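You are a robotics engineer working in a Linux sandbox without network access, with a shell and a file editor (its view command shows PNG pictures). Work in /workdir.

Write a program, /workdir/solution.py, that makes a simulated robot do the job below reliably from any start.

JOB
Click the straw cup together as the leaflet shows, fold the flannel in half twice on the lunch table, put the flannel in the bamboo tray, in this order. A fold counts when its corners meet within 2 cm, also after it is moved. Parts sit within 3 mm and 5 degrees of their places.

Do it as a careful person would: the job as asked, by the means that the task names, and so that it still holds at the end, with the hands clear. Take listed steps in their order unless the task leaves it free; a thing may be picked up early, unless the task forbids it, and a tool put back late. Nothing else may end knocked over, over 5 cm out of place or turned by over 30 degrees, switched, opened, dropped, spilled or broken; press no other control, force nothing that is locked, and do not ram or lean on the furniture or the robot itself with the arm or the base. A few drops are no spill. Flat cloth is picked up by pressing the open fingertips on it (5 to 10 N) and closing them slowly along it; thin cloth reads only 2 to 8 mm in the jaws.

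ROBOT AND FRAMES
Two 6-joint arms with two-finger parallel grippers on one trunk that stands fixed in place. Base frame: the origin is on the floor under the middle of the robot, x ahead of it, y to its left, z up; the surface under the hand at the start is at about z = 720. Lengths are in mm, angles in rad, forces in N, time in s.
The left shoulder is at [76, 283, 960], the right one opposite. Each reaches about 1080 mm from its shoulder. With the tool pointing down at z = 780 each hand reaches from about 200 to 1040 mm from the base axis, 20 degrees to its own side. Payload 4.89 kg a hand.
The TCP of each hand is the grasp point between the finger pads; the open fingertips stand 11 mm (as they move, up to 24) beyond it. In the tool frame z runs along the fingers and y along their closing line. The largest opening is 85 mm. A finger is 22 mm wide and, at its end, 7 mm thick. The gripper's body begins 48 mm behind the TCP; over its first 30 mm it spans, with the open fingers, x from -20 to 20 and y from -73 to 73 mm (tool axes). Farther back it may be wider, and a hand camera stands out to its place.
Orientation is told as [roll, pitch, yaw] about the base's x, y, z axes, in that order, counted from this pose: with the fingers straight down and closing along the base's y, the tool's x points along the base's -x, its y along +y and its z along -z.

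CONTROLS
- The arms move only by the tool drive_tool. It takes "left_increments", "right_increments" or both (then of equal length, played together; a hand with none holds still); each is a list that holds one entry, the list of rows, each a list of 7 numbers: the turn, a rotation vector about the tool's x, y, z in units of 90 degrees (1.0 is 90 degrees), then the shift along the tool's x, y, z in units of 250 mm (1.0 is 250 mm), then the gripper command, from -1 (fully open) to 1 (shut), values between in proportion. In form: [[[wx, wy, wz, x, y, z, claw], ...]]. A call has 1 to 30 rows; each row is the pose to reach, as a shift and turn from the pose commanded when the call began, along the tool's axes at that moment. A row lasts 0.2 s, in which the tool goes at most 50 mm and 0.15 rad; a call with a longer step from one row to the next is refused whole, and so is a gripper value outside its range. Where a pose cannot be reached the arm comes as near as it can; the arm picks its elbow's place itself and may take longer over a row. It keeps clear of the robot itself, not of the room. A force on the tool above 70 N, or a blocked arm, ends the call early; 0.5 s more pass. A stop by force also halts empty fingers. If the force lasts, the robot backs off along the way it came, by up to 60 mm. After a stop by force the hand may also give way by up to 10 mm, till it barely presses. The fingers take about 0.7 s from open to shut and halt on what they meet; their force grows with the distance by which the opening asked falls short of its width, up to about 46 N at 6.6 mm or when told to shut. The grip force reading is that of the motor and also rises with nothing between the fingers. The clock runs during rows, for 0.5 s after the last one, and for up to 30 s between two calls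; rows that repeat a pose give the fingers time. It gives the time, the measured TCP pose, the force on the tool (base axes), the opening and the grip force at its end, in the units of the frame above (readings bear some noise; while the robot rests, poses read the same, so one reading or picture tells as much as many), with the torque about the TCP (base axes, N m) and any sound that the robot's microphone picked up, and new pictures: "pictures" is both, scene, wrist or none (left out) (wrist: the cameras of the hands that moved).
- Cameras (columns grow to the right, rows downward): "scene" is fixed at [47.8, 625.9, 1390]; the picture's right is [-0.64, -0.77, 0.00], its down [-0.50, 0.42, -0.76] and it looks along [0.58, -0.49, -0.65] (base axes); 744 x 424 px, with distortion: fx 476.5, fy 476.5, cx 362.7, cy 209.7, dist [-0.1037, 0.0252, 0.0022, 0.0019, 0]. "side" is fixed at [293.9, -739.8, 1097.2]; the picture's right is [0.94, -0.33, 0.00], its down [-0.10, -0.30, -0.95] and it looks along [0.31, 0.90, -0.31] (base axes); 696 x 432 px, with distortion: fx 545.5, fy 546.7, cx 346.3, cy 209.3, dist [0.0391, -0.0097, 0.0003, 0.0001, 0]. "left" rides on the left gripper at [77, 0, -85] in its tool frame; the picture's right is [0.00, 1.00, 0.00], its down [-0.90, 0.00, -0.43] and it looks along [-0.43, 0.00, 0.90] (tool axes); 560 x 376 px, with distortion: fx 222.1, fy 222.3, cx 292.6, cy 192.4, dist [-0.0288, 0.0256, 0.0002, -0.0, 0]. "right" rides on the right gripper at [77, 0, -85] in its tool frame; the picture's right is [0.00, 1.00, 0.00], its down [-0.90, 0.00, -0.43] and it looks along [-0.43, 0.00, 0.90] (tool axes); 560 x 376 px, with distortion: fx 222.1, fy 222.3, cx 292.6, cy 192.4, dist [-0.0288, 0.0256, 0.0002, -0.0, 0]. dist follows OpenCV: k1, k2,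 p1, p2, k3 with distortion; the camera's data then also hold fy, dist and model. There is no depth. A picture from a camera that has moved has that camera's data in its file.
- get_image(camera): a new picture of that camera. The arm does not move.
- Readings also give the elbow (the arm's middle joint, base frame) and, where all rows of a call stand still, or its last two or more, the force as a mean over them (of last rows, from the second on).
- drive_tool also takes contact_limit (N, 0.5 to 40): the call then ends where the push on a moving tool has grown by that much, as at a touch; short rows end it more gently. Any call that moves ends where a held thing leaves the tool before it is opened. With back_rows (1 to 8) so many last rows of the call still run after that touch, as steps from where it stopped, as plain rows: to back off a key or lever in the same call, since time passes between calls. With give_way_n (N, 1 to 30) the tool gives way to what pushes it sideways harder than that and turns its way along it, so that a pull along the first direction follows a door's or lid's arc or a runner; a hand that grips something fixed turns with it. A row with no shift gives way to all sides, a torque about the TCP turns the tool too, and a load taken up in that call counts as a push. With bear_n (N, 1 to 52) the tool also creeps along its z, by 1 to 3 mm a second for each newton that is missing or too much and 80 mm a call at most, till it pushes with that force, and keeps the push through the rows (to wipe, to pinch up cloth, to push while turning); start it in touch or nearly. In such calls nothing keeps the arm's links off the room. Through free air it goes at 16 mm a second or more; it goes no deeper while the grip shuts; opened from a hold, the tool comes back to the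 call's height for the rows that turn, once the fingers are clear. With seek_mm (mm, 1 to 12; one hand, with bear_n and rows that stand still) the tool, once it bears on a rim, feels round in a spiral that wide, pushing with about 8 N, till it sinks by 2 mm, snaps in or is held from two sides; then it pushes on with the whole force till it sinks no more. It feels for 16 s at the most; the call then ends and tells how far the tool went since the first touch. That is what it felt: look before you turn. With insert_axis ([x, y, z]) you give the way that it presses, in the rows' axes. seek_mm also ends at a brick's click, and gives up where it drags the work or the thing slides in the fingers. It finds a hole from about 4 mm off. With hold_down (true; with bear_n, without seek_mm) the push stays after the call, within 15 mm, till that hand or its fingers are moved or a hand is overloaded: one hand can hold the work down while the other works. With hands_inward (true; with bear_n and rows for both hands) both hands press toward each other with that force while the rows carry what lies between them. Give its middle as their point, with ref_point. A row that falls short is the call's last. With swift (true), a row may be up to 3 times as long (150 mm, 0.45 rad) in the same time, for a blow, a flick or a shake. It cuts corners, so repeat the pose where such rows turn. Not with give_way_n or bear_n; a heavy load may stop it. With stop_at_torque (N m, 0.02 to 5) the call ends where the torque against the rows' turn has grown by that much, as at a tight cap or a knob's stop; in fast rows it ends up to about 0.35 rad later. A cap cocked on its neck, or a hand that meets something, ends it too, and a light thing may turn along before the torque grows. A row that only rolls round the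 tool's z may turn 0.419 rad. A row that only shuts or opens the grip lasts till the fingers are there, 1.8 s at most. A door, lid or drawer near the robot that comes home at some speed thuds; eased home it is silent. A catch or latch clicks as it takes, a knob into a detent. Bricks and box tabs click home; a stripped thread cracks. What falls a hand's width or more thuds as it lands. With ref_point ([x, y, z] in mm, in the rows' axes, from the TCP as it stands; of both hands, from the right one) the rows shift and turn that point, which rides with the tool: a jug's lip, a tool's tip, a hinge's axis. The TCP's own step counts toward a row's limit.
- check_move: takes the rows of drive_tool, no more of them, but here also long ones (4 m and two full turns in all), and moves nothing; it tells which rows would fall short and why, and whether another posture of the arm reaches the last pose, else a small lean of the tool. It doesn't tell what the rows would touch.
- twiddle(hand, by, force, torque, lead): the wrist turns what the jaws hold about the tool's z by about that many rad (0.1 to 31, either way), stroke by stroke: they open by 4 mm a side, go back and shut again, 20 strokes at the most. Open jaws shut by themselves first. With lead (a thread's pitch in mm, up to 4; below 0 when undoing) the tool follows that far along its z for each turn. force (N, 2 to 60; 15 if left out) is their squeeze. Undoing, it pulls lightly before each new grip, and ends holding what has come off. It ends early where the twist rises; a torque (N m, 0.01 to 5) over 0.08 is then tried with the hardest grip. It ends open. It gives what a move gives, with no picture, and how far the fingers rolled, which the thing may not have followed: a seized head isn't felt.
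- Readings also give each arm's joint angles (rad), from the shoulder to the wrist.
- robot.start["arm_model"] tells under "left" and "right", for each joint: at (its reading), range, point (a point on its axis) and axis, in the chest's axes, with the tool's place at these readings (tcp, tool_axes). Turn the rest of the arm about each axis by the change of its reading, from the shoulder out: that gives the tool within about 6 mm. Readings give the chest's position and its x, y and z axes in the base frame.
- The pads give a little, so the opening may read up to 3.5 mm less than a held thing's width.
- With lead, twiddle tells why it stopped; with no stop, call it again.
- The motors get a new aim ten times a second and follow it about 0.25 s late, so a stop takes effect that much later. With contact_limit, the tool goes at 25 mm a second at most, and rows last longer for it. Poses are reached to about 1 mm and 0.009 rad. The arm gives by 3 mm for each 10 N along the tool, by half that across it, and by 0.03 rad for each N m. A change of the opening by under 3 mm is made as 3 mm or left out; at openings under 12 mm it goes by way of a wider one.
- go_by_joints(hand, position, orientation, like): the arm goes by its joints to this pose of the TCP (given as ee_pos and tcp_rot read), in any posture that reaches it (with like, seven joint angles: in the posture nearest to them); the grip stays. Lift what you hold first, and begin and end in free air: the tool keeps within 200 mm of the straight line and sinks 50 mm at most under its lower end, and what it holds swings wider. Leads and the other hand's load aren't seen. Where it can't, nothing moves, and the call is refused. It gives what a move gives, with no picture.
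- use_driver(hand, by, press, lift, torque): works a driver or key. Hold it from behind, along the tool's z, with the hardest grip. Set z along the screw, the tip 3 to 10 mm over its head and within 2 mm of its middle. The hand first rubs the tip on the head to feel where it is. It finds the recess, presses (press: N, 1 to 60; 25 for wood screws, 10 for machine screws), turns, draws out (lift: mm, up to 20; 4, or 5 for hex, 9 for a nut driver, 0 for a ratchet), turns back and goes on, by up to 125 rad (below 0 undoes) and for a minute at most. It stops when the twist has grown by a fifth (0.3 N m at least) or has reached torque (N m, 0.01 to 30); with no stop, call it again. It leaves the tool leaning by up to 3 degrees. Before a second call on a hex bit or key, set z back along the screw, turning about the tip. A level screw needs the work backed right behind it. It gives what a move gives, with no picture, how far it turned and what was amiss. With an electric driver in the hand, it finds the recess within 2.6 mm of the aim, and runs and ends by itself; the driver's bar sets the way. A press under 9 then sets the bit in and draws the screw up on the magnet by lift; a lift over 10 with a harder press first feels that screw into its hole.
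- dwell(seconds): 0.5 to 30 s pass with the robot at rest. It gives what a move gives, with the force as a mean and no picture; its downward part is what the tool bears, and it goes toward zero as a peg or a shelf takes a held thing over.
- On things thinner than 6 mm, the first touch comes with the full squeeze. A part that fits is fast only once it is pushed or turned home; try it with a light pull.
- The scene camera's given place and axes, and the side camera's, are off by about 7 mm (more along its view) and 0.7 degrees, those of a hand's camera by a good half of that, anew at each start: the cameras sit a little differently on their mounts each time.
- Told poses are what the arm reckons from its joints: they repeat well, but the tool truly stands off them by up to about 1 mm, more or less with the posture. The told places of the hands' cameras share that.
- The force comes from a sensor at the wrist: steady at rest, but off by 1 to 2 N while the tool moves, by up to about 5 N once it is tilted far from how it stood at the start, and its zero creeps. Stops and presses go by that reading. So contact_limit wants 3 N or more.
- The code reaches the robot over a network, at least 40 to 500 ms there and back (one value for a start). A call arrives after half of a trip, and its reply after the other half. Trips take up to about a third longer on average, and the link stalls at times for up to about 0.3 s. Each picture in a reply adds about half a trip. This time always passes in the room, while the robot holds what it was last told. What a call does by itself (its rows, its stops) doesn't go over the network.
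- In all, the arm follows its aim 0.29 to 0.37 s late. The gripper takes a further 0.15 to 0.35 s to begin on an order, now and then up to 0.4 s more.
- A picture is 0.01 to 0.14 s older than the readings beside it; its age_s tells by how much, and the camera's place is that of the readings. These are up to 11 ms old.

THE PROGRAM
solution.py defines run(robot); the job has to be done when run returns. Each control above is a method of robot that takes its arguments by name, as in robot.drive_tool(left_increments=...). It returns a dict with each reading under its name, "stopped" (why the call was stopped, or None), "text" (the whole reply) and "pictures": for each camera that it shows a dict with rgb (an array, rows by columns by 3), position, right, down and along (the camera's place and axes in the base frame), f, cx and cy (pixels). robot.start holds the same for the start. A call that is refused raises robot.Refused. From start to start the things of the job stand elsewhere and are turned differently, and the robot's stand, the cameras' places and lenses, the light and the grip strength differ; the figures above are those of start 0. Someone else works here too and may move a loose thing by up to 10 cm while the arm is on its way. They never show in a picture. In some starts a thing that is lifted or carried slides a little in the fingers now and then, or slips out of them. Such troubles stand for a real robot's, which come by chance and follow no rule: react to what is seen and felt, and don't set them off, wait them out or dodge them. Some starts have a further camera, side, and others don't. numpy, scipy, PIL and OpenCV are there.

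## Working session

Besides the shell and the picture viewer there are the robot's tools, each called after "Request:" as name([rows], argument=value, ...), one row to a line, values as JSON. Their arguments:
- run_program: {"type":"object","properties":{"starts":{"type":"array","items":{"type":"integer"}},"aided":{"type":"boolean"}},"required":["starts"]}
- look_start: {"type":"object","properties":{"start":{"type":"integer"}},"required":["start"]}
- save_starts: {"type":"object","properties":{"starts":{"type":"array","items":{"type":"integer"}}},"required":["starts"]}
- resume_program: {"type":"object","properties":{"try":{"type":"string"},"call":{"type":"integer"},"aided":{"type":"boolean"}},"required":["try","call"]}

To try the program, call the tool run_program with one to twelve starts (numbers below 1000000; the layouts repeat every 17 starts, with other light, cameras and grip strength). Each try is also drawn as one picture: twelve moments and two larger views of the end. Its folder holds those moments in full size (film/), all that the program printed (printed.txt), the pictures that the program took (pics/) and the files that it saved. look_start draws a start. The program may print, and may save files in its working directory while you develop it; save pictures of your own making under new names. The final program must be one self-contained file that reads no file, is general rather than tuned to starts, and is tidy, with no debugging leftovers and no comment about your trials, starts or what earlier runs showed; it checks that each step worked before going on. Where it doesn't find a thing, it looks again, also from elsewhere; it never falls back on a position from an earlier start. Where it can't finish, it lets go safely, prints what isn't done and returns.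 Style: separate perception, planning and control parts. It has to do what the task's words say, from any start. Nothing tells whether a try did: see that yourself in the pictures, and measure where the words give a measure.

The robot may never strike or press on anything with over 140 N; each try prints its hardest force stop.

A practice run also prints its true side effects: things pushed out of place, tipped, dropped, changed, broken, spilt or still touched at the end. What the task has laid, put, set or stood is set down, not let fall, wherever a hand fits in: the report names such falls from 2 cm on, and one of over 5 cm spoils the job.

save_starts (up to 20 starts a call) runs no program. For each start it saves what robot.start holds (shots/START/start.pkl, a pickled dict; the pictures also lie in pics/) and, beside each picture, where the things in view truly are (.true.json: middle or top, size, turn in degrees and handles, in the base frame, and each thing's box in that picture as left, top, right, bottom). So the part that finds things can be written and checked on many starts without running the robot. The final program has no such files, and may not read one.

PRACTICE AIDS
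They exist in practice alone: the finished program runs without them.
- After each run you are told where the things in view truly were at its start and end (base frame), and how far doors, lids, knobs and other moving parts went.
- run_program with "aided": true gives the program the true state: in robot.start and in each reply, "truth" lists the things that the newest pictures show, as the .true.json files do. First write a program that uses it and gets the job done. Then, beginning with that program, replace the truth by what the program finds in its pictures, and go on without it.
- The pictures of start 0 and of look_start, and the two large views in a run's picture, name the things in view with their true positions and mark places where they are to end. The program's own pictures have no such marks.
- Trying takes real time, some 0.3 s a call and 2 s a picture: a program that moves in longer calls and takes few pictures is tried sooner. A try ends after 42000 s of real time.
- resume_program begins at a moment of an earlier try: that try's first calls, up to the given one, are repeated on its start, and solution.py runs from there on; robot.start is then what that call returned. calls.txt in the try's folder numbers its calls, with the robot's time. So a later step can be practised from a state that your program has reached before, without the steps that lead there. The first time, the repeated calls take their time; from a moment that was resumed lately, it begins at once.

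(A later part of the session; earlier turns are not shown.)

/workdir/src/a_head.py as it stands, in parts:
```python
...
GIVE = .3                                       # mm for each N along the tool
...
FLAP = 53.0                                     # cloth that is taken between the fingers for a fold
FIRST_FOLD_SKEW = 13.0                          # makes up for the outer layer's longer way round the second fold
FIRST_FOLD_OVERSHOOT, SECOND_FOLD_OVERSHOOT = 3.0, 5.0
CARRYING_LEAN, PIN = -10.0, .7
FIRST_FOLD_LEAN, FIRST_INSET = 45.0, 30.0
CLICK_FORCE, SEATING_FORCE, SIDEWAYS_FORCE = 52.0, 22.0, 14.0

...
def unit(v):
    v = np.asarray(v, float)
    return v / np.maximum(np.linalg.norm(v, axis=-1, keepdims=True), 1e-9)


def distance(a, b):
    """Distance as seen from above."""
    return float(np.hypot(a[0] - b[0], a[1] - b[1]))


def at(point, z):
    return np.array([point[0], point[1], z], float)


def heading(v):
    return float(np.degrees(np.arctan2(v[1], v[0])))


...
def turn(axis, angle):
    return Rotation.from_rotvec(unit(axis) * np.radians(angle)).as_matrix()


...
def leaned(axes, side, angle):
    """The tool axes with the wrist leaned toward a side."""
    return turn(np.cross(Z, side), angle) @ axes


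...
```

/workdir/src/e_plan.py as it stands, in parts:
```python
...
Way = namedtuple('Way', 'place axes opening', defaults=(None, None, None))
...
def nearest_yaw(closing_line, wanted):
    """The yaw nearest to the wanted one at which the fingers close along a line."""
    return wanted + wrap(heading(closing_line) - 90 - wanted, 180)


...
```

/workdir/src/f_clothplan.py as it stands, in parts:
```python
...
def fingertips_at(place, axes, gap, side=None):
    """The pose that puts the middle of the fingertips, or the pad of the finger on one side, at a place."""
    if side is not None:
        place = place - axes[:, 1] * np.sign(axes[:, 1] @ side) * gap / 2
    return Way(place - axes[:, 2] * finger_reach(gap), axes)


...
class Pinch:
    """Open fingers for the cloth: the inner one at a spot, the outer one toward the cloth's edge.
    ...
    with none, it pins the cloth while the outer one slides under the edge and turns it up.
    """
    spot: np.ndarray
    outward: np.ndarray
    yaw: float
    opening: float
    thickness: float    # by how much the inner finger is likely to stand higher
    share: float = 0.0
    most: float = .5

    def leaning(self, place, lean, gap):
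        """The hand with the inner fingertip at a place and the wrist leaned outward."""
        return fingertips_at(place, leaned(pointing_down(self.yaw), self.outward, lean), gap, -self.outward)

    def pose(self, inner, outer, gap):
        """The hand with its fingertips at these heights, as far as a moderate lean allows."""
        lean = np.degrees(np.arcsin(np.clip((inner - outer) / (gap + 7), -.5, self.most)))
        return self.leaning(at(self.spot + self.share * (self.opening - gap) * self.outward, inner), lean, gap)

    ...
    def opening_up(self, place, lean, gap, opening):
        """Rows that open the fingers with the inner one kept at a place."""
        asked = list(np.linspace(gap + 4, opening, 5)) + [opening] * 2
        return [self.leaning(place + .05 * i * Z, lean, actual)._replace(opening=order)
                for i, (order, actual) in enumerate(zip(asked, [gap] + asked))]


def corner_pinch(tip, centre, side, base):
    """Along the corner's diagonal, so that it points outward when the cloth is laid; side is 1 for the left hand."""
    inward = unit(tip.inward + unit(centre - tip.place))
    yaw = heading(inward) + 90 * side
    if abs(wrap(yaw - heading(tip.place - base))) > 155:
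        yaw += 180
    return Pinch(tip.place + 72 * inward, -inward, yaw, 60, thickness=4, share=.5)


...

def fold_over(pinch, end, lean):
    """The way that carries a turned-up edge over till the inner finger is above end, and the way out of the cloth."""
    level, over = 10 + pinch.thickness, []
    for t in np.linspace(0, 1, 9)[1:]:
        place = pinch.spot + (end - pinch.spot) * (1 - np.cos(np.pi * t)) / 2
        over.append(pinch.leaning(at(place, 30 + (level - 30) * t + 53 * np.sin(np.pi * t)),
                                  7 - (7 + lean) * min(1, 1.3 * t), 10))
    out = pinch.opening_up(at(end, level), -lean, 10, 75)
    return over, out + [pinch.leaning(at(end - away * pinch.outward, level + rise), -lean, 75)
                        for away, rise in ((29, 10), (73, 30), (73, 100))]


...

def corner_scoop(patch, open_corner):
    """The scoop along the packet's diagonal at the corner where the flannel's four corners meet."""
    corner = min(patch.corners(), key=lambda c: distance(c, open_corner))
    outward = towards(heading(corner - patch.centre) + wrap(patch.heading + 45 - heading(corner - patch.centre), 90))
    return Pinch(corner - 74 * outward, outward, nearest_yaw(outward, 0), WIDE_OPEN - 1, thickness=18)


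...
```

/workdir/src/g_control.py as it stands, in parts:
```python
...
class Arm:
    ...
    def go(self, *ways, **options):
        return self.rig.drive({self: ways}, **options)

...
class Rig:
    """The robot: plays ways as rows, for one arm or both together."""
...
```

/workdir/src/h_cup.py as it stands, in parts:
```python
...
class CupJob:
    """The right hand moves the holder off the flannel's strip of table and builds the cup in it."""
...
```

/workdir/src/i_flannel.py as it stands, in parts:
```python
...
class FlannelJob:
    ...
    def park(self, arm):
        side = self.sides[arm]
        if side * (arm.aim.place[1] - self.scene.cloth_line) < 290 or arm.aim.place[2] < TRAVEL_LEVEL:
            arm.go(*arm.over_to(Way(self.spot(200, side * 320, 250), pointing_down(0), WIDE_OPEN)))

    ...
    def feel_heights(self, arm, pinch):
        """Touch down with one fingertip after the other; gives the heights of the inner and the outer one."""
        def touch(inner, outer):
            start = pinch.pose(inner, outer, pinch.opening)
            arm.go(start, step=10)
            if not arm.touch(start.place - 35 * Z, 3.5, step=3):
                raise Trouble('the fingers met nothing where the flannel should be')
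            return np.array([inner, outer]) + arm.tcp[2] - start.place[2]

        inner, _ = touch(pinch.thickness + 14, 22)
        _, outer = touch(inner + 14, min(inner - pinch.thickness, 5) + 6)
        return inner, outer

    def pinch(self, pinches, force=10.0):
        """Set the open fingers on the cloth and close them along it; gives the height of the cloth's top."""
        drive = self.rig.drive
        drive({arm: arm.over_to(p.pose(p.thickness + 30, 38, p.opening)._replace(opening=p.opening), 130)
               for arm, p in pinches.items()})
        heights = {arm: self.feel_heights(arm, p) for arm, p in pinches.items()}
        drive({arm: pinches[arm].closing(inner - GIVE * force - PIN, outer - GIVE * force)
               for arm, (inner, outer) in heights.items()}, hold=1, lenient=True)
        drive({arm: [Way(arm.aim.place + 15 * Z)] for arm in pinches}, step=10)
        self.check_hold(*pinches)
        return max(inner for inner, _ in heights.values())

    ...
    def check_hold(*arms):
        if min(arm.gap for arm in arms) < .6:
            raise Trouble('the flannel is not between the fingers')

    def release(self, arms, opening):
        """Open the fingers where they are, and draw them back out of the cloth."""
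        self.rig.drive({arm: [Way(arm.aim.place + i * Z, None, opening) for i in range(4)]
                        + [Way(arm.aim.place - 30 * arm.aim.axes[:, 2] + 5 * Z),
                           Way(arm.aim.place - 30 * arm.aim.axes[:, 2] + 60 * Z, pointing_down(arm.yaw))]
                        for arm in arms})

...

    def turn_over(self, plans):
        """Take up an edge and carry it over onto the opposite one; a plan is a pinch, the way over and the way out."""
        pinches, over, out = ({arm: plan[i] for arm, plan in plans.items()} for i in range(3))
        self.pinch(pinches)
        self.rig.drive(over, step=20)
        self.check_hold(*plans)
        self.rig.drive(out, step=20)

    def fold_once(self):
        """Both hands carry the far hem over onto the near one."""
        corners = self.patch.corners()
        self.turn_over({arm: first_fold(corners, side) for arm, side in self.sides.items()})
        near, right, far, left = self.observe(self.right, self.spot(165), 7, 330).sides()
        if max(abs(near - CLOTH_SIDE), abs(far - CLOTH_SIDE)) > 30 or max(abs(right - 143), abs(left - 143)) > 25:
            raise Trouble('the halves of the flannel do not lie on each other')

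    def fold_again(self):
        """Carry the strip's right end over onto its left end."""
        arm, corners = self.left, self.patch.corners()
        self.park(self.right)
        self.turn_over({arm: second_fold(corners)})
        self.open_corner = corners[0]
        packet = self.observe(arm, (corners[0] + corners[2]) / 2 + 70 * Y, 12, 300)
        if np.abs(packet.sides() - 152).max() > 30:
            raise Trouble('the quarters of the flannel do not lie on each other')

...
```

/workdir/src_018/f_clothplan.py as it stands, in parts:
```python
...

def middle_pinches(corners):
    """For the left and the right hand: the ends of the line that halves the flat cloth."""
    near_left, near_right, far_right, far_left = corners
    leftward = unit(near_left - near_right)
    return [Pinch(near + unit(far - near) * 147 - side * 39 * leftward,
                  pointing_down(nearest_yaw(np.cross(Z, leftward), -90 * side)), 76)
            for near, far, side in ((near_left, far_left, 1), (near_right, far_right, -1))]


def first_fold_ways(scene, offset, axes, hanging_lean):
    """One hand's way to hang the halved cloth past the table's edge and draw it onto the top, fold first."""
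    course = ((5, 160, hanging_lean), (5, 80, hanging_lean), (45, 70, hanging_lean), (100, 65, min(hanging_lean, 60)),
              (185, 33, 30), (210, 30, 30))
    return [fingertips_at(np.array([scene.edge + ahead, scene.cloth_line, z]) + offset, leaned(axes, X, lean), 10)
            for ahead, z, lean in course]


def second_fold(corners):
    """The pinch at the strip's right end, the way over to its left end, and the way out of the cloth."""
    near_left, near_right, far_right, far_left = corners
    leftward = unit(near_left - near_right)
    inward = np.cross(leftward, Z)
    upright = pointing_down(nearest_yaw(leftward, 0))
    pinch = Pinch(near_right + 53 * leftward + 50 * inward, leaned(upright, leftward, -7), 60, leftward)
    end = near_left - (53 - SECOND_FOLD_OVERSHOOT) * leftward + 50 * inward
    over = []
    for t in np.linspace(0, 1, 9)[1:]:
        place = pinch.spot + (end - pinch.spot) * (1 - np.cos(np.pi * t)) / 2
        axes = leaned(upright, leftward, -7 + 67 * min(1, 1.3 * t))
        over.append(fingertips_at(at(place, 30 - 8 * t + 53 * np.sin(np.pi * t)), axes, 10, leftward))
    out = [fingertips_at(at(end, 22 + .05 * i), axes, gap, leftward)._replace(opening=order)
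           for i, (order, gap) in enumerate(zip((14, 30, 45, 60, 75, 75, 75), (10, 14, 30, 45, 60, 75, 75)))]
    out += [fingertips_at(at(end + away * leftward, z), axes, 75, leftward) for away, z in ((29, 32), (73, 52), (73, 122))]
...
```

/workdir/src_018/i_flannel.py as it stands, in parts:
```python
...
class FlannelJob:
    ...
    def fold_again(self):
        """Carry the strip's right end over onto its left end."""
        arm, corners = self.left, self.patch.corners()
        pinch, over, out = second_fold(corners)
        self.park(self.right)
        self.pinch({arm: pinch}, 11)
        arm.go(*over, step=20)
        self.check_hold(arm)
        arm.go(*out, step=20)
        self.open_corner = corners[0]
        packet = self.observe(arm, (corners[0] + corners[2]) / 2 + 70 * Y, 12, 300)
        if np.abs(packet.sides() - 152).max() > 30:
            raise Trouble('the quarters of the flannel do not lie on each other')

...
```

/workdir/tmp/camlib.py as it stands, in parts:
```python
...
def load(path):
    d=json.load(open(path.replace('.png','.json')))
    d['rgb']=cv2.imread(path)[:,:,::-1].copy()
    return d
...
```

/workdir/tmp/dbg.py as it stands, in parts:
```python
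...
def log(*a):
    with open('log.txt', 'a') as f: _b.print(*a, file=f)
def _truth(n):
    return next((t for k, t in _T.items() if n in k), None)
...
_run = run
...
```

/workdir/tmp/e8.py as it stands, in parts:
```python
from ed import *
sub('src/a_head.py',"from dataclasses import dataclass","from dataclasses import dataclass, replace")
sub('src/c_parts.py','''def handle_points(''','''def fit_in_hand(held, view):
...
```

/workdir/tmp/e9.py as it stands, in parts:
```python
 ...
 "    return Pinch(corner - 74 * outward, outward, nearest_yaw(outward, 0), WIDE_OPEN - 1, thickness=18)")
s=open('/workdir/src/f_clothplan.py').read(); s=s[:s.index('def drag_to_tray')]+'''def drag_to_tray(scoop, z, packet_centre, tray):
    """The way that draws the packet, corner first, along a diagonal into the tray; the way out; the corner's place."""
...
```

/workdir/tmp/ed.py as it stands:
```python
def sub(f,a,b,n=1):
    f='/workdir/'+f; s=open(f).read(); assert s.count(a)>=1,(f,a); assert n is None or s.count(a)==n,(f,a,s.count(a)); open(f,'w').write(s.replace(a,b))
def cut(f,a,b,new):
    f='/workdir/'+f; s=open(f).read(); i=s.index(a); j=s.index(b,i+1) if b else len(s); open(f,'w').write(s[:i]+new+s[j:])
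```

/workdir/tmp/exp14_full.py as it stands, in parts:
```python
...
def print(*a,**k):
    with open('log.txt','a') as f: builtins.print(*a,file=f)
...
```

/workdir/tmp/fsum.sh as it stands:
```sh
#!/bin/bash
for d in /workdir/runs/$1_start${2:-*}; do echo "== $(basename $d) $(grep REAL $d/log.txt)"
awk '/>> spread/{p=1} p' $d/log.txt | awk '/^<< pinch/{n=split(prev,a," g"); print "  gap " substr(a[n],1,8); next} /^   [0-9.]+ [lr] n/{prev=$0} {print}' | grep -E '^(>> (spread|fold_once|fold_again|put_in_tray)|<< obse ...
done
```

```bash
cd /workdir && cat src/e_plan.py; cat tmp/nocup.py
```

```text
# ---------------------------------------------------------------------------
# Planning: where things are, and how the hand gets at them
# ---------------------------------------------------------------------------

Way = namedtuple('Way', 'place axes opening', defaults=(None, None, None))


class Scene:
    """What is known of the table."""

    def __init__(self):
        self.edge = None        # x of the table's near edge
        self.board = None
        self.stand = None       # foot of the straw's stand
        self.handles = 0.0      # heading of the holder's handles
        self.bodies = {}        # by kind, wherever they were last seen
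        self.in_cup = []        # kinds that have been fitted

    def may_hold_a_part(self, place):
        left_end = self.board.corners[:, 1].max() + 230 if self.board else 300
        return self.edge < place[0] < self.edge + 445 and -850 < place[1] < left_end

    def inset(self, points):
        """How far these points lie inside the board's outline."""
        local = (np.atleast_2d(points) - self.board.centre) @ turn(Z, self.board.heading)
        return (np.array(BOARD_SIDES) / 2 - np.abs(local[:, :2])).min(1)

    def level(self, points):
        """Height of the table or the board under these points."""
        return BOARD_THICKNESS * (self.inset(points) > -3)

    def sure_level(self, body):
        """Height of what a part stands on, or None near the board's edge."""
        inset = self.inset(body.middle)[0]
        return BOARD_THICKNESS if inset > 18 else 0.0 if inset < -18 - body.kind.radius else None

    def move_board(self, board):
        if self.stand is not None:
            spin = turn(Z, wrap(board.heading - self.board.heading, 180))
            self.stand = at(board.centre + spin @ (self.stand - self.board.centre), 0)
        self.board = board

    def place_cup(self, place):
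        for kind in [HOLDER] + self.in_cup:
            self.bodies[kind] = Body(kind, at(place, kind.seat), Z)

    def board_edge(self):
        corners = self.board.corners
        return np.vstack([np.linspace(a, b, 70) for a, b in zip(corners, np.roll(corners, -1, 0))])

    def obstacles(self, *without):
        points = [body.surface() for kind, body in self.bodies.items() if kind not in without]
        if HOLDER in self.bodies and HOLDER not in without:
            points += [handle_points(self.bodies[HOLDER], self.handles + a) for a in (-7, 0, 7)]
        if self.stand is not None:
            points.append([self.stand + 10 * towards(a) + STAND_TOP * Z for a in range(0, 360, 30)])
        return np.vstack(points)

    @property
    def cup(self):
        return self.bodies[HOLDER].foot

    @property
    def cup_face(self):
        """The part by which the cup is best known from above."""
        return next((kind for kind in (LID, LINER) if kind in self.in_cup), HOLDER)

    @property
    def cup_top(self):
        return max([HANDLE_TOP] + [kind.seat + kind.height for kind in self.in_cup])

    @property
    def free_spot(self):
        """A place beside the board that is free once the holder has left it."""
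        return np.array([self.edge + 210, self.board.corners[:, 1].max() + 100, 0])

    @property
    def cloth_line(self):
        """y of the middle of the free strip between the board and the tray."""
        return self.board.corners[:, 1].max() + 185


def attitude(axes, azimuth):
    """Tool axes as a lean (rotation vector) and a yaw within half a turn of the azimuth."""
    lean = unit(np.cross(-Z, axes[:, 2])) * np.radians(angle_between(-Z, axes[:, 2]))
    upright = Rotation.from_rotvec(-lean).as_matrix() @ axes
    return lean, azimuth + wrap(heading(-upright[:, 0]) - azimuth)


def nearest_yaw(closing_line, wanted):
    """The yaw nearest to the wanted one at which the fingers close along a line."""
    return wanted + wrap(heading(closing_line) - 90 - wanted, 180)


def overreach(way, base):
    """How much too far from the arm's base a pose lies."""
    wrist = way.place - WRIST_LENGTH * way.axes[:, 2] - at(base, SHOULDER_LEVEL)
    return max(0.0, np.hypot(*wrist[:2]) - np.sqrt(max(WRIST_REACH ** 2 - wrist[2] ** 2, 0)))


def within_reach(way, base):
    return way._replace(place=way.place + overreach(way, base) * unit(base - at(way.place, 0)))


def camera_above(place, height, yaw):
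    return Way(at(place, height) - pointing_down(yaw) @ CAMERA_PLACE, pointing_down(yaw), WIDE_OPEN)


def camera_on(place, height, base):
    """The pose that shows a place clear of the fingers, from as nearly above as the arm reaches."""
    eye = at(base + unit(at(place, 0) - base) * min(distance(place, base), 750), height)
    ray = at(place, 0) - eye
    axes = turn(np.cross(-Z, ray), angle_between(-Z, ray)) @ leaned(pointing_down(0), X, 8)
    return Way(eye - axes @ CAMERA_PLACE, axes, WIDE_OPEN)


def clearance(scene, obstacles, place, axes, gap):
    """Room around the hand; room above the table or the board counts fourfold."""
    boxes = hand_boxes(gap)
    local = (obstacles - place) @ axes
    local = local[((local > boxes[:, 0].min(0) - 15) & (local < boxes[:, 1].max(0) + 15)).all(1)]
    outside = np.maximum(boxes[:, None, 0] - local, local - boxes[:, None, 1])
    around = np.linalg.norm(outside.clip(0), axis=2) + outside.max(2).clip(max=0)
    corners = place + box_corners(boxes).reshape(-1, 3) @ axes.T
    return min(around.min(initial=15), 4 * (corners[:, 2] - scene.level(corners)).min())


def passing_height(obstacles, start, end, below, radius=55):
    """Lowest level for the TCP between two places, for a hand or load that reaches so far below it."""
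    way = at(end, 0) - at(start, 0)
    offsets = (obstacles - start) * [1, 1, 0]
    off = np.linalg.norm(offsets - np.outer((offsets @ way / max(way @ way, 1)).clip(0, 1), way), axis=1)
    needed = obstacles[:, 2] + np.select([off < radius + 10, off < 125], [below + 12, -35], -1e3)
    return max(needed.max(), below + 22)


def grasps_from_the_top(body):
    kind = body.kind
    swing = turn(np.cross(Z, body.axis), body.tilt)
    place = body.point(kind.grip_at + finger_reach(kind.grip_width) + (2 if kind is BAND and body.tilt > 5 else 0))
    return [Way(place, swing @ pointing_down(yaw), kind.opening) for yaw in range(-180, 180, 5)]


def by_the_handle(place, yaw):
    """The pose for the handle that points along the yaw, with the holder's foot at a place under the camera."""
    lift = HOLDER.grip_at + finger_reach(HOLDER.grip_width)
    return Way(place + HANDLE_MIDDLE * towards(yaw) + lift * Z, pointing_down(yaw))


def grasps_from_the_side(scene, body):
    """Across a lying part, with the wrist leaned toward its top end."""
    kind = body.kind
    spot, top_end = body.point(kind.grip_at + 10), heading(body.axis)
    grasps = []
    for lean, flip, skew, play in product((22, 32), (180, 0), (0, -10, 10), (18, 11)):
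        axes = leaned(pointing_down(top_end + flip + skew), towards(top_end + skew), lean)
        lowest = scene.level(spot)[0] + 2 + 11 * np.sin(np.radians(lean))
        depth = min(10, spot[2] - lowest) / np.cos(np.radians(lean))
        grasps.append(Way(spot + axes[:, 2] * (depth - finger_reach(kind.grip_width)), axes, kind.grip_width + play))
    return grasps


def grasps_across(scene, body):
    """Straight down on a lying part, only to move it."""
    kind = body.kind
    width = 8 if kind is STRAW else kind.grip_width
    spots = [body.point(share * kind.height) for share in ((.2, .35, .5, .65) if kind is STRAW else (.5,))]
    return [Way(at(spot, max(scene.level(spot)[0] + 2, spot[2] - 10) + finger_reach(width)),
                pointing_down(heading(body.axis) + flip), width + play)
            for spot, flip, play in product(spots, (180, 0), (18, 11))]


def plan_grasp(scene, body, base, wanted_yaw):
    """The grasp with most room for the hand, on the way in too, that lies nearest to the wanted yaw."""
    kind, azimuth = body.kind, heading(body.foot - base)
    obstacles = scene.obstacles(kind)
    if body.surface()[:, 2].min() < BOARD_THICKNESS / 2:
        obstacles = np.vstack([obstacles, scene.board_edge()])
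    obstacles = obstacles[np.linalg.norm(obstacles - body.middle, axis=1) < 280]

    def room(grasp):
        return min(clearance(scene, obstacles, grasp.place - grasp.axes[:, 2] * back, grasp.axes, gap)
                   for back, gap in [(0, min(kind.grip_width, grasp.opening - 11))]
                   + [(back, grasp.opening) for back in (0, 25, 50, 100)])

    def merit(grasp):
        askew = abs(grasp.axes[:, 1] @ body.axis)
        return (min(room(grasp), 5 if body.lying else 12) - 15 * askew - .3 * overreach(grasp, base)
                - .004 * abs(attitude(grasp.axes, azimuth)[1] - wanted_yaw))

    def best(grasps):
        return max((g for g in grasps if abs(attitude(g.axes, azimuth)[1] - azimuth) < 160), key=merit)

    if kind is HOLDER:
        return best(by_the_handle(body.foot, scene.handles + flip)._replace(opening=kind.opening) for flip in (0, 180))
    if not body.lying:
        return best(grasps_from_the_top(body))
    direct, across = best(grasps_from_the_side(scene, body)), best(grasps_across(scene, body))
    return across if room(direct) < min(1, room(across) - 2) else direct


def fitting_attitudes(scene, held, base):
    """Tool axes that hold the part upright over the cup, the best first."""
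    cup, kind = scene.cup, held.kind
    azimuth, obstacles = heading(cup - base), scene.obstacles(kind)
    axis = pointing_down(0) @ held.axis
    upright = turn(np.cross(axis, Z), angle_between(axis, Z)) @ pointing_down(0)

    def merit(axes):
        place = at(cup, kind.seat) - axes @ held.foot
        room = min(clearance(scene, obstacles, place, axes, gap) for gap in (kind.grip_width, kind.opening))
        wrist_inward = -axes[:, 2] @ towards(azimuth + 180)
        return min(room, 12) - 6 * abs(wrist_inward) - .02 * abs(attitude(axes, azimuth)[1] - azimuth)

    options = [turn(Z, yaw) @ upright for yaw in range(0, 360, 15)]
    return sorted((a for a in options if abs(attitude(a, azimuth)[1] - azimuth) < 150), key=merit, reverse=True)


def assembly_spot(scene):
    """A free place near the table's edge, to the right of the board, where the cup is out of the way."""
    obstacles = scene.obstacles(HOLDER)
    right_end = scene.board.corners[:, 1].min()
    spots = [np.array([scene.edge + ahead, right_end - aside, 0]) for ahead in (100, 85) for aside in (60, 90, 120, 30)]
    return max(spots, key=lambda spot: min(np.linalg.norm((obstacles - spot)[:, :2], axis=1).min(), 105))


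CupJob.assemble = lambda s: None
_to = FlannelJob.turn_over
def _to2(s, plans):
    pinches, over, out = ({arm: plan[i] for arm, plan in plans.items()} for i in range(3))
    def snap(tag):
        s.rig.drive({a: [Way()] for a in plans}, pictures='both'); _cloth(tag)
    s.pinch(pinches); snap('pinched')
    s.rig.drive(over, step=20); snap('over')
    s.check_hold(*plans)
    s.rig.drive(out, step=20)
FlannelJob.turn_over = _to2
```

```bash
cd /workdir && grep -n -i -E "getcwd|VAR|variant|hash" tmp/*.py | cut -c1-220 | head -12; cat tmp/ed.py; nproc; tmp/fsum.sh 018 | grep -E '^(==|>>|!!|   TRUE)' | cut -c1-130 | sed -n '150,230p' | grep -A1 -E "^(==|>> fold|>> put)" | grep -v '^--'
```

```text
tmp/lib.py:424:    def varied(self, values):
tmp/lib.py:446:        return [g.varied(v[a:b]) for g, a, b in zip(guesses, ends, ends[1:])]
def sub(f,a,b,n=1):
    f='/workdir/'+f; s=open(f).read(); assert s.count(a)>=1,(f,a); assert n is None or s.count(a)==n,(f,a,s.count(a)); open(f,'w').write(s.replace(a,b))
def cut(f,a,b,new):
    f='/workdir/'+f; s=open(f).read(); i=s.index(a); j=s.index(b,i+1) if b else len(s); open(f,'w').write(s[:i]+new+s[j:])
2
== 018_start27 REAL 3019
>> spread
>> fold_once
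   TRUE [[563,158,5],[560,-137,10],[561,-150,5],[549,141,3]] open 0.47 top 34.0 max 308
>> fold_again
   TRUE [[560,160,8],[557,161,14],[557,148,25],[546,145,3]] open 0.25 top 58.0 max 21
>> put_in_tray
   TRUE [[560,160,8],[557,161,14],[557,148,25],[546,145,3]] open 0.25 top 58.0 max 21
== 018_start28 REAL 3971
>> spread
>> fold_once
   TRUE [[563,110,3],[559,-180,10],[558,-197,3],[587,55,3]] open 0.47 top 35.0 max 307
>> fold_again
   TRUE [[561,111,3],[563,108,10],[562,99,24],[585,56,3]] open 0.25 top 54.0 max 60
>> put_in_tray
   TRUE [[561,111,3],[563,108,10],[562,99,24],[585,56,3]] open 0.25 top 54.0 max 60
== 018_start29 REAL 4267
>> spread
>> fold_once
   TRUE [[510,257,8],[508,-37,9],[508,-46,3],[503,245,3]] open 0.51 top 16.0 max 303
>> fold_again
   TRUE [[508,258,8],[508,256,15],[506,245,23],[501,247,3]] open 0.27 top 35.0 max 13
>> put_in_tray
   TRUE [[508,258,8],[508,256,15],[506,245,23],[501,247,3]] open 0.27 top 35.0 max 13
```

```bash
cd /workdir && ls tmp runs/013_start* | head -90 | tr '\n' ' '; grep -n -A22 "^def run" tmp/*.py | grep -i -E "seed|idx|k ?=|random" | cut -c1-220 | head; python3 - <<'E'
import pickle,glob
for s in range(17):
    f=glob.glob(f'/workdir/shots/{s}/pics/*scene*.true.json')
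    import json
    if f:
        T=json.load(open(f[0])); T=T if isinstance(T,list) else T.get('things',T)
        d={t['name']:t for t in T}
        fl=[t for n,t in d.items() if 'flannel' in n][0]; tb=[t for n,t in d.items() if 'lunch' in n][0]; ho=[t for n,t in d.items() if 'holder' in n][0]; bo=[t for n,t in d.items() if 'board' in n][0]
        import numpy as np
        C=np.array(fl['own_corners']); print(s,(C-[*C[0,:2],720]).round().astype(int).tolist(),tb.get('top'),ho['centre'][:2],bo['centre'][:2],bo['yaw'],bo.get('size'))
E
```

```text
runs/013_start0: calls.txt film film.png log.txt pics printed.txt solution.py  runs/013_start10: calls.txt film film.png log.txt pics printed.txt solution.py  runs/013_start11: calls.txt film film.png log.txt pics printed.txt solution.py  runs/013_start13: calls.txt film film.png log.txt pics printed.txt solution.py  runs/013_start2: calls.txt film film.png log.txt pics printed.txt solution.py  runs/013_start3: calls.txt film film.png log.txt pics printed.txt solution.py  runs/013_start4: calls.txt film film.png log.txt pics printed.txt solution.py  runs/013_start5: calls.txt film film.png log.txt pics printed.txt solution.py  runs/013_start6: calls.txt film film.png log.txt pics printed.txt solution.py  runs/013_start7: calls.txt film film.png log.txt pics printed.txt solution.py  tmp/exp14_full.py-582-    k=int(np.argmin(np.abs(np.array(IDX)-robot.start['left_ee_pos'][0])))
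tmp/exp14_full.py-583-    k=[0,2,3,4,5,6,7,8,9,10,11,13].index(k)
0 [[0, 0, 3], [83, -74, 3], [272, 19, 3], [62, 94, 5]] [750.0, 100.0, 720.0] [649.0, -45.0] [598.0, -245.0] -93.0 [230.0, 165.0, 45.0]
1 [[0, 0, 3], [83, -74, 3], [272, 19, 3], [62, 94, 5]] [800.0, 100.0, 720.0] [673.0, -20.0] [645.0, -245.0] -90.0 [230.0, 165.0, 45.0]
2 [[0, 0, 3], [82, -74, 3], [269, 20, 3], [57, 84, 37]] [700.0, 50.0, 720.0] [623.0, -55.0] [545.0, -295.0] -90.0 [230.0, 165.0, 45.0]
3 [[0, 0, 3], [83, -74, 3], [272, 19, 3], [62, 94, 5]] [850.0, 50.0, 720.0] [764.0, -62.0] [710.0, -296.0] -95.0 [230.0, 165.0, 45.0]
4 [[0, 0, 3], [83, -74, 3], [272, 20, 3], [62, 95, 5]] [850.0, 0.0, 720.0] [733.0, -114.0] [695.0, -345.0] -90.0 [230.0, 165.0, 45.0]
5 [[0, 0, 3], [82, -74, 3], [271, 17, 3], [63, 81, 37]] [850.0, 100.0, 720.0] [703.0, -32.0] [696.0, -243.0] -94.0 [230.0, 165.0, 45.0]
6 [[0, 0, 3], [83, -74, 3], [272, 19, 3], [66, 93, 4]] [850.0, 100.0, 720.0] [713.0, -18.0] [708.0, -249.0] -84.0 [230.0, 165.0, 45.0]
7 [[0, 0, 9], [109, -56, 3], [272, -32, 4], [104, 113, 8]] [800.0, -50.0, 720.0] [690.0, -163.0] [645.0, -395.0] -90.0 [230.0, 165.0, 45.0]
8 [[0, 0, 3], [83, -73, 3], [272, 19, 3], [62, 95, 5]] [850.0, 150.0, 720.0] [749.0, 29.0] [693.0, -196.0] -91.0 [230.0, 165.0, 45.0]
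9 [[0, 0, 3], [83, -74, 3], [272, 20, 3], [62, 95, 5]] [800.0, -50.0, 720.0] [707.0, -201.0] [640.0, -394.0] -92.0 [230.0, 165.0, 45.0]
10 [[0, 0, 3], [83, -73, 3], [271, 17, 3], [59, 87, 24]] [850.0, 50.0, 720.0] [752.0, -77.0] [695.0, -295.0] -90.0 [230.0, 165.0, 45.0]
11 [[0, 0, 3], [83, -74, 3], [272, 20, 3], [62, 95, 5]] [850.0, 0.0, 720.0] [714.0, -121.0] [695.0, -345.0] -90.0 [230.0, 165.0, 45.0]
12 [[0, 0, 3], [82, -75, 3], [270, 20, 3], [63, 94, 21]] [800.0, 150.0, 720.0] [682.0, 9.0] [645.0, -195.0] -90.0 [230.0, 165.0, 45.0]
13 [[0, 0, 3], [83, -74, 3], [272, 19, 3], [62, 94, 5]] [750.0, 50.0, 720.0] [603.0, -72.0] [595.0, -295.0] -90.0 [230.0, 165.0, 45.0]
14 [[0, 0, 3], [82, -74, 3], [270, 21, 3], [66, 93, 4]] [750.0, 0.0, 720.0] [623.0, -136.0] [595.0, -345.0] -90.0 [230.0, 165.0, 45.0]
15 [[0, 0, 3], [82, -74, 3], [269, 16, 3], [57, 90, 20]] [800.0, 100.0, 720.0] [709.0, -54.0] [645.0, -245.0] -90.0 [230.0, 165.0, 45.0]Traceback (most recent call last):
  File "<stdin>", line 8, in <module>
IndexError: list index out of range
```

```bash
cd /workdir && for d in runs/018_start{17,18,19,20,22,23,24,29,27,28}; do echo "== $d"; awk '/>> put_in_tray/{p=1} p' $d/log.txt | grep -E "^   [0-9.]+ l n" | grep -v "g8[45]" | head -3 | cut -c1-120; done; for s in 19 25; do tmp/fsum.sh 019 $s | tail -22; done
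```

```text
== runs/018_start17
   677.5 l n12 [488.8, 175.4, 32.8] > [488.8, 174.7, 33.3] y45 l30 F[-1.7, 0.5, 1.5] g9.6/45.9  
   679.7 l n7 [499.5, 164.7, 66.0] > [499.7, 164.6, 65.7] y45 l10 F[-0.1, 0.3, -0.9] g9.2/43.4  
   684.8 l n21 [546.6, 445.0, 50.0] > [546.0, 445.0, 50.0] y-25 l10 F[-0.5, 0.2, 1.7] g9.2/42.9  
== runs/018_start18
   488.4 l n12 [541.2, 180.6, 33.2] > [541.3, 180.2, 33.4] y43 l30 F[-1.1, 1.3, 2.0] g9.6/47.8  
   490.5 l n7 [551.6, 169.5, 66.4] > [551.5, 168.8, 66.9] y43 l9 F[-0.2, 0.4, -0.3] g8.8/44.9  
   495.4 l n21 [693.5, 459.9, 50.4] > [694.0, 459.9, 50.5] y-42 l10 F[-0.9, 1.2, 0.2] g8.8/43.9  
== runs/018_start19
   751.2 l n12 [442.9, 110.7, 33.0] > [443.5, 110.2, 33.5] y44 l30 F[0.5, 0.6, 1.2] g10.8/31.2  
   753.6 l n7 [453.4, 99.7, 66.2] > [453.6, 99.5, 66.6] y44 l10 F[0.0, -0.3, 0.3] g8.6/26.7  
   759.3 l n21 [583.8, 336.3, 50.2] > [583.7, 336.2, 51.0] y-48 l10 F[-0.5, -0.1, 1.2] g8.6/25.6  
== runs/018_start20
   642.9 l n12 [592.3, 136.2, 33.1] > [592.0, 136.1, 33.2] y41 l30 F[-2.0, 1.5, 2.1] g9.5/40.3  
   645.1 l n7 [602.2, 124.7, 66.3] > [602.2, 124.6, 66.2] y41 l10 F[-0.9, -0.6, -0.2] g8.8/37.0  
   650.1 l n21 [630.0, 390.1, 50.3] > [630.7, 390.3, 51.4] y-20 l10 F[-0.9, -0.4, 1.4] g8.0/33.1  
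== runs/018_start22
   838.4 l n12 [578.8, 192.0, 33.4] > [578.6, 192.0, 33.3] y42 l30 F[0.4, -0.4, 1.2] g8.0/34.8  
   840.4 l n7 [589.0, 180.8, 66.6] > [589.4, 181.3, 66.0] y42 l10 F[0.3, 1.4, 0.0] g7.2/32.2  
   845.3 l n21 [726.4, 414.7, 50.6] > [726.0, 415.3, 49.6] y-42 l10 F[0.1, 1.2, 1.2] g7.2/32.3  
== runs/018_start23
   649.1 l n12 [601.9, 173.2, 33.8] > [601.6, 173.1, 34.5] y40 l30 F[0.3, -0.1, 0.0] g10.8/38.4  
   651.6 l n7 [611.7, 161.6, 67.0] > [612.2, 161.0, 67.0] y40 l10 F[0.8, -0.8, -1.2] g10.4/37.3  
   657.0 l n21 [679.0, 428.0, 51.0] > [679.1, 428.0, 50.7] y-37 l10 F[1.1, -0.3, 0.8] g10.4/36.0  
== runs/018_start24
   553.2 l n12 [536.3, 24.3, 33.3] > [536.7, 24.9, 33.9] y39 l30 F[-0.8, 2.2, 2.9] g10.2/38.4  
   555.3 l n7 [545.9, 12.5, 66.5] > [546.5, 12.6, 66.5] y39 l10 F[-0.2, -0.7, -0.2] g9.9/35.9  
   560.2 l n21 [667.2, 239.7, 50.5] > [668.2, 239.9, 51.0] y-35 l10 F[-0.1, 0.4, 1.6] g9.6/35.4  
== runs/018_start29
   708.1 l n12 [537.8, 219.2, 33.2] > [537.6, 218.5, 33.2] y44 l30 F[0.1, 0.8, 3.4] g10.4/34.5  
   710.5 l n7 [548.3, 208.3, 66.4] > [548.6, 207.7, 66.1] y44 l10 F[-1.7, 0.6, -1.2] g10.1/32.0  
   715.8 l n21 [567.7, 486.3, 50.4] > [567.7, 486.0, 50.7] y25 l10 F[-1.6, 0.5, 1.2] g10.1/32.0  
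== runs/018_start27
   502.5 l n12 [592.7, 121.7, 33.0] > [592.4, 121.7, 33.4] y42 l30 F[0.8, 0.1, 0.9] g10.7/43.6  
   504.6 l n7 [602.9, 110.3, 66.2] > [602.8, 110.0, 66.5] y42 l10 F[-0.8, -0.3, -0.9] g9.7/41.5  
   509.6 l n21 [632.1, 382.5, 50.2] > [631.6, 382.9, 49.9] y33 l10 F[-0.8, 0.1, 0.9] g9.7/41.7  
== runs/018_start28
   621.2 l n12 [595.5, 65.5, 33.4] > [595.5, 65.7, 33.5] y44 l30 F[-1.1, 0.8, 1.3] g12.8/35.1  
   623.6 l n7 [606.0, 54.6, 66.6] > [606.0, 54.5, 66.5] y44 l10 F[-0.1, 0.4, -1.2] g12.1/33.0  
   628.7 l n21 [714.5, 375.7, 50.6] > [714.4, 376.1, 50.9] y23 l10 F[-0.3, 0.5, 0.7] g12.1/33.1  
>> fold_once
feel  (4.20,-0.41)
feel  (4.30,-0.41)
  gap 6.8/17.8
   CLOTH pinched [[401,166,3],[409,-129,4],[650,-118,30],[652,137,46]] open 0.88 top 46.0 max 378
   CLOTH over [[401,165,3],[415,-131,4],[441,-109,32],[426,156,42]] open 0.5 top 42.0 max 296
obs 0.521 c [466,21] hd -1.6 sides [305,153,305,141] rag 14 [[398,175],[386,-130],[539,-130],[539,175]])
   TRUE [[391,164,3],[404,-131,3],[386,-114,17],[399,172,6]] open 0.52 top 22.0 max 303
>> fold_again
feel  (7.01,-0.68)
  gap 6.8/26.3
   CLOTH pinched [[389,154,3],[419,-103,10],[392,-75,57],[397,162,6]] open 0.47 top 57.0 max 266
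   CLOTH over [[389,155,3],[423,117,43],[405,168,20],[397,163,5]] open 0.26 top 48.0 max 54
obs 0.230 c [465,89] hd -2.7 sides [140,136,143,140] rag 7 [[398,159],[393,20],[529,17],[538,159]])
   TRUE [[389,163,3],[411,169,28],[397,172,9],[398,171,4]] open 0.27 top 36.0 max 23
>> put_in_tray
obs 0.230 c [465,89] hd -2.3 sides [140,134,143,142] rag 6 [[398,159],[394,19],[527,17],[540,159]])
   TRUE [[389,163,3],[411,169,28],[397,172,9],[398,171,4]] open 0.27 top 36.0 max 23
feel  (15.14,0.22)
  gap 14.4/29.
obs 0.243 c [565,313] hd -6.6 sides [146,146,139,150] rag 8 [[492,393],[491,247],[637,236],[641,375]])
   TRUE [[626,386,8],[635,378,32],[638,379,15],[639,378,8]] open 0.27 top 34.0 max 15
>> fold_once
feel  (4.60,-0.31)
feel  (4.30,-0.71)
  gap 6.1/10.9
   CLOTH pinched [[550,264,3],[544,-30,4],[784,-29,18],[796,245,21]] open 0.91 top 35.0 max 375
   CLOTH over [[544,264,3],[545,-31,4],[585,-6,24],[594,268,24]] open 0.52 top 35.0 max 303
obs 0.550 c [612,118] hd 0.0 sides [303,157,307,154] rag 7 [[534,268],[534,-35],[691,-33],[688,274]])
   TRUE [[533,264,3],[534,-31,3],[555,-3,9],[559,268,12]] open 0.55 top 27.0 max 300
>> fold_again
feel  (6.81,-0.58)
  gap 7.2/25.1
   CLOTH pinched [[529,254,3],[550,-15,10],[557,6,36],[555,259,12]] open 0.51 top 44.0 max 274
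   CLOTH over [[529,254,3],[549,204,49],[555,233,31],[555,260,10]] open 0.28 top 49.0 max 56
obs 0.269 c [609,188] hd -1.3 sides [154,161,149,142] rag 10 [[537,269],[528,115],[689,112],[679,261]])
   TRUE [[530,262,3],[536,253,14],[553,248,16],[557,268,9]] open 0.29 top 40.0 max 28
>> put_in_tray
obs 0.270 c [608,188] hd -1.3 sides [154,162,149,143] rag 10 [[537,269],[527,115],[689,112],[679,261]])
   TRUE [[530,262,3],[536,253,14],[553,248,16],[557,268,9]] open 0.29 top 40.0 max 28
feel  (12.84,-1.08)
  gap 10.4/36.
obs 0.283 c [719,447] hd -7.4 sides [167,152,148,159] rag 16 [[654,542],[634,376],[786,363],[810,509]])
   TRUE [[794,510,8],[785,511,14],[780,495,21],[801,486,13]] open 0.28 top 42.0 max 30
```

```bash
cd /workdir && grep -n -E "OVERSHOOT|HANGING" src_018/a_head.py; cat > tmp/e10.py <<'E'
from ed import *
sub('src/a_head.py', '''FIRST_FOLD_SKEW = 13.0                          # makes up for the outer layer's longer way round the second fold
FIRST_FOLD_OVERSHOOT, SECOND_FOLD_OVERSHOOT = 3.0, 5.0
CARRYING_LEAN, PIN = -10.0, .7
FIRST_FOLD_LEAN, FIRST_INSET = 45.0, 30.0
''', '''FIRST_FOLD_LINE, FIRST_FOLD_SKEW = 140.0, 0.0
SECOND_FOLD_OVERSHOOT = 5.0
CORNER_FLAP = 52.0
CARRYING_LEAN, PIN = -10.0, .7
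''')
sub('src/f_clothplan.py', "Pinch(tip.place + 72 * inward, -inward, yaw, 60, thickness=4, share=.5)", "Pinch(tip.place + CORNER_FLAP * inward, -inward, yaw, CORNER_FLAP + 22, thickness=5)")
cut('src/f_clothplan.py', 'def fold_over(', 'def corner_scoop(', '''def middle_pinches(corners):
    """For the left and the right hand: pleats at the ends of the line that halves the flat cloth."""
    near_left, near_right, far_right, far_left = corners
    leftward = unit(near_left - near_right)
    ahead = turn(Z, FIRST_FOLD_SKEW) @ np.cross(leftward, Z)
    return [Pinch(near + FIRST_FOLD_LINE * unit(far - near) - side * 38 * leftward - 38 * ahead,
                  ahead, nearest_yaw(ahead, -90 * side), 76, thickness=0, share=.5)
            for near, far, side in ((near_left, far_left, 1), (near_right, far_right, -1))]


def first_fold_ways(scene, offset, axes):
    """One hand's way to let the hanging halves touch the table and draw them flat, fold first."""
    course = ((40, 145, 0), (45, 122, 0), (100, 94, 7), (150, 65, 21), (195, 33, 35), (220, 30, 35))
    return [fingertips_at(np.array([scene.edge + ahead, scene.cloth_line, z]) + offset, leaned(axes, X, lean), 0)
            for ahead, z, lean in course]


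def second_fold(corners):
    """The pinch at the strip's right end, the way over to its left end, and the way out of the cloth."""
    near_left, near_right, _, _ = corners
    leftward = unit(near_left - near_right)
    inset = 50 * np.cross(leftward, Z)
    pinch = Pinch(near_right + FLAP * leftward + inset, -leftward, nearest_yaw(leftward, 0), 62, thickness=8, lean=7)
    end = near_left - (FLAP - SECOND_FOLD_OVERSHOOT) * leftward + inset
    over = [pinch.leaning(at(pinch.spot + (end - pinch.spot) * (1 - np.cos(np.pi * t)) / 2,
                             30 - 8 * t + 53 * np.sin(np.pi * t)), 7 - 67 * min(1, 1.3 * t), 10)
            for t in np.linspace(0, 1, 9)[1:]]
    out = [pinch.leaning(at(end + away * leftward, z), -60, 75) for away, z in ((29, 32), (73, 52), (73, 122))]
    return pinch, over, pinch.opening_up(at(end, 22), -60, 10, 75) + out


''')
sub('src/f_clothplan.py', "    most: float = .5\n", "    lean: float = 30.0  # the most that the wrist leans\n")
sub('src/f_clothplan.py', '''        lean = np.degrees(np.arcsin(np.clip((inner - outer) / (gap + 7), -.5, self.most)))
''', '''        lean = np.degrees(np.arcsin(np.clip((inner - outer) / (gap + 7), -1, 1))).clip(-self.lean, self.lean)
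''')
sub('src/f_clothplan.py', "thickness=0, share=.5)", "thickness=0, share=.5, lean=0)")
sub('src/i_flannel.py', '''        inner, _ = touch(pinch.thickness + 14, 22)
''', '''        if not pinch.lean:
            return touch(16, 16)
        inner, _ = touch(pinch.thickness + 14, 22)
''')
sub('src/i_flannel.py', "inner - GIVE * force - PIN, outer", "inner - GIVE * force - PIN * bool(pinches[arm].lean), outer")
cut('src/i_flannel.py', '    def turn_over(', "        near, right, far, left = self.observe", '''    def fold_once(self):
        """Lift the flannel by its middle line, so that the halves hang together, and lay it down."""
        drive, corners = self.rig.drive, self.patch.corners()
        self.pinch(dict(zip(self.sides, middle_pinches(corners))))
        straighten = turn(Z, 90 - heading(corners[0] - corners[1]))
        middle = (self.left.aim.place + self.right.aim.place) / 2
        drive({arm: [Way(at(arm.aim.place, 140)),
                     *first_fold_ways(self.scene, straighten @ (arm.aim.place - middle) * [1, 1, 0],
                                      straighten @ arm.aim.axes)] for arm in self.sides}, step=25)
        self.check_hold(*self.sides)
        self.release(self.sides, 36)
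''')
sub('src/i_flannel.py', '''        self.park(self.right)
        self.turn_over({arm: second_fold(corners)})
''', '''        pinch, over, out = second_fold(corners)
        self.park(self.right)
        self.pinch({arm: pinch}, 11)
        arm.go(*over, step=20)
        self.check_hold(arm)
        arm.go(*out, step=20)
''')
E
cd tmp && python3 e10.py && cd .. && cat > tmp/nocup.py <<'E'


CupJob.assemble = lambda s: None
_HOLD = [[649,-45],[673,-20],[623,-55],[764,-62],[733,-114],[703,-32],[713,-18],[690,-163],[749,29],[707,-201],[752,-77],[714,-121],[682,9],[603,-72],[623,-136],[709,-54]]
def _layout():
    c = _truth('holder')['centre'][:2]; d = [distance(c, h) for h in _HOLD]
    return int(np.argmin(d)) if min(d) < 5 else 16
class _Cap(BaseException): pass
_play3 = Rig._play
def _play4(s, *a, **k):
    if s.readings['time_s'] > _CAP: log('!! CAP'); raise _Cap()
    return _play3(s, *a, **k)
Rig._play = _play4
_CAP = 480
def _MAIN(robot):
    _variant(_layout())
    try: _run(robot)
    except _Cap: pass
E
cat > tmp/var.py <<'E'
_ORDER = [0,2,3,4,5,6,7,8,9,10,12,15]
def _variant(k):
    i = _ORDER.index(k) if k in _ORDER else 0
    V = dict(zip(('FIRST_FOLD_LINE', 'FIRST_FOLD_SKEW'), [(140, 0), (135, 0), (140, 6), (140, -6)][i % 4]), CORNER_FLAP=(52, 44)[(i // 2) % 2])
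    globals().update(V); log('VAR', k, V)
E
python3 tmp/build.py dbg nocup var; cat tmp/mock.py | head -40
```

```text
32:SECOND_FOLD_OVERSHOOT = 5.0
33:HANGING_LEAN = {'left': 80.0, 'right': 60.0}
2012 lines
import sys,pickle,json,os,types
sys.path.insert(0,'/workdir'); os.chdir('/tmp'); 
if os.path.exists('log.txt'): os.remove('log.txt')
import solution as S, numpy as np
from solution import *
s=int(sys.argv[1]); T=json.load(open(f'/workdir/shots/{s}/pics/000_scene.true.json')); T=T if isinstance(T,list) else T.get('things',T)
for c in('right','left'):
    U=json.load(open(f'/workdir/shots/{s}/pics/000_{c}.true.json')); T+=U if isinstance(U,list) else U.get('things',U)
tr=lambda n:next(t for t in T if n in t['name'])
W={}
for k in (HOLDER,)+PARTS:
    t=tr(S._TN[k.name]); ax=turn(towards(t['yaw']+90 if t['tilt']>50 else 90),t['tilt'])@Z; W[k]=Body(k,np.array(t['centre'])-720*Z-ax*(36 if k is HOLDER else k.height/2),ax)
class Robot:
    class Refused(Exception): pass
    def __init__(r):
        r.start=pickle.load(open(f'/workdir/shots/{s}/start.pkl','rb')); r.d=dict(r.start); r.t=0; r.held=None; r.calls=0; r.pics=0
        r.P={h:(np.array(r.d[h+'_ee_pos']),pointing_down(0)) for h in('left','right')}
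    def check_move(r,**k): return {'text':'every row is in reach'}
    def drive_tool(r,left_increments=None,right_increments=None,contact_limit=None,pictures=None,**k):
        stop=None; r.calls+=1; r.pics+=bool(pictures)
        for h,rows in(('left',left_increments),('right',right_increments)):
            if rows is None: continue
            rows=np.array(rows[0]); assert 1<=len(rows)<=30; p,R=r.P[h]; q0,R0=p,R
            for w in rows:
                q=p+R@w[3:6]*250; Q=R@Rotation.from_rotvec(w[:3]*np.pi/2).as_matrix()
                assert np.linalg.norm(q-q0)<=50 and Rotation.from_matrix(R0.T@Q).magnitude()<=.15,(np.linalg.norm(q-q0),Rotation.from_matrix(R0.T@Q).magnitude()); q0,R0=q,Q
            g=(1-rows[-1,6])*42.5; fn=[f.function for f in __import__('inspect').stack()]
            if contact_limit and 'tap_for_hole' not in fn and 'reach_for' not in fn and contact_limit!=5: stop='touch'; q=q+Z*(24 if 'gauge_table' in fn else 9)*(contact_limit!=3)
            if h=='right' and 'fold' not in fn:
                if r.held is None and g<57:
                    for kk,b in W.items():
                        if distance(b.point(kk.grip_at+5),q)<(60 if kk is HOLDER else 22) and q[2]-720<b.point(kk.grip_at)[2]+32 and g<kk.grip_width and kk not in SC[0].in_cup and (kk is not HOLDER or 'move_holder' in fn): r.held=b.seen_from(q-720*Z,Q)
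                if r.held:
                    W[r.held.kind]=r.held.carried(q-720*Z,Q)
                    if g>r.held.kind.grip_width+1: r.held=None
                    else: g=r.held.kind.grip_width
            elif g<1: g=5
            r.P[h]=q,Q; r.d[h+'_ee_pos']=q.round(1).tolist(); r.d[h+'_tcp_rot']=Rotation.from_matrix(Q@pointing_down(0)).as_euler('xyz').tolist(); r.d[h+'_finger_gap']=round(g,1); n=len(rows)
        r.t+=.2*n+.8; r.d.update(stopped=stop,text='',time_s=round(r.t,1),pictures={'left':0,'right':0},heard='snap' if 'press' in fn else ''); return dict(r.d)
S.View=lambda shot,cam,th,tcp,ax,gap: types.SimpleNamespace(tcp=tcp,tool_axes=ax)
```

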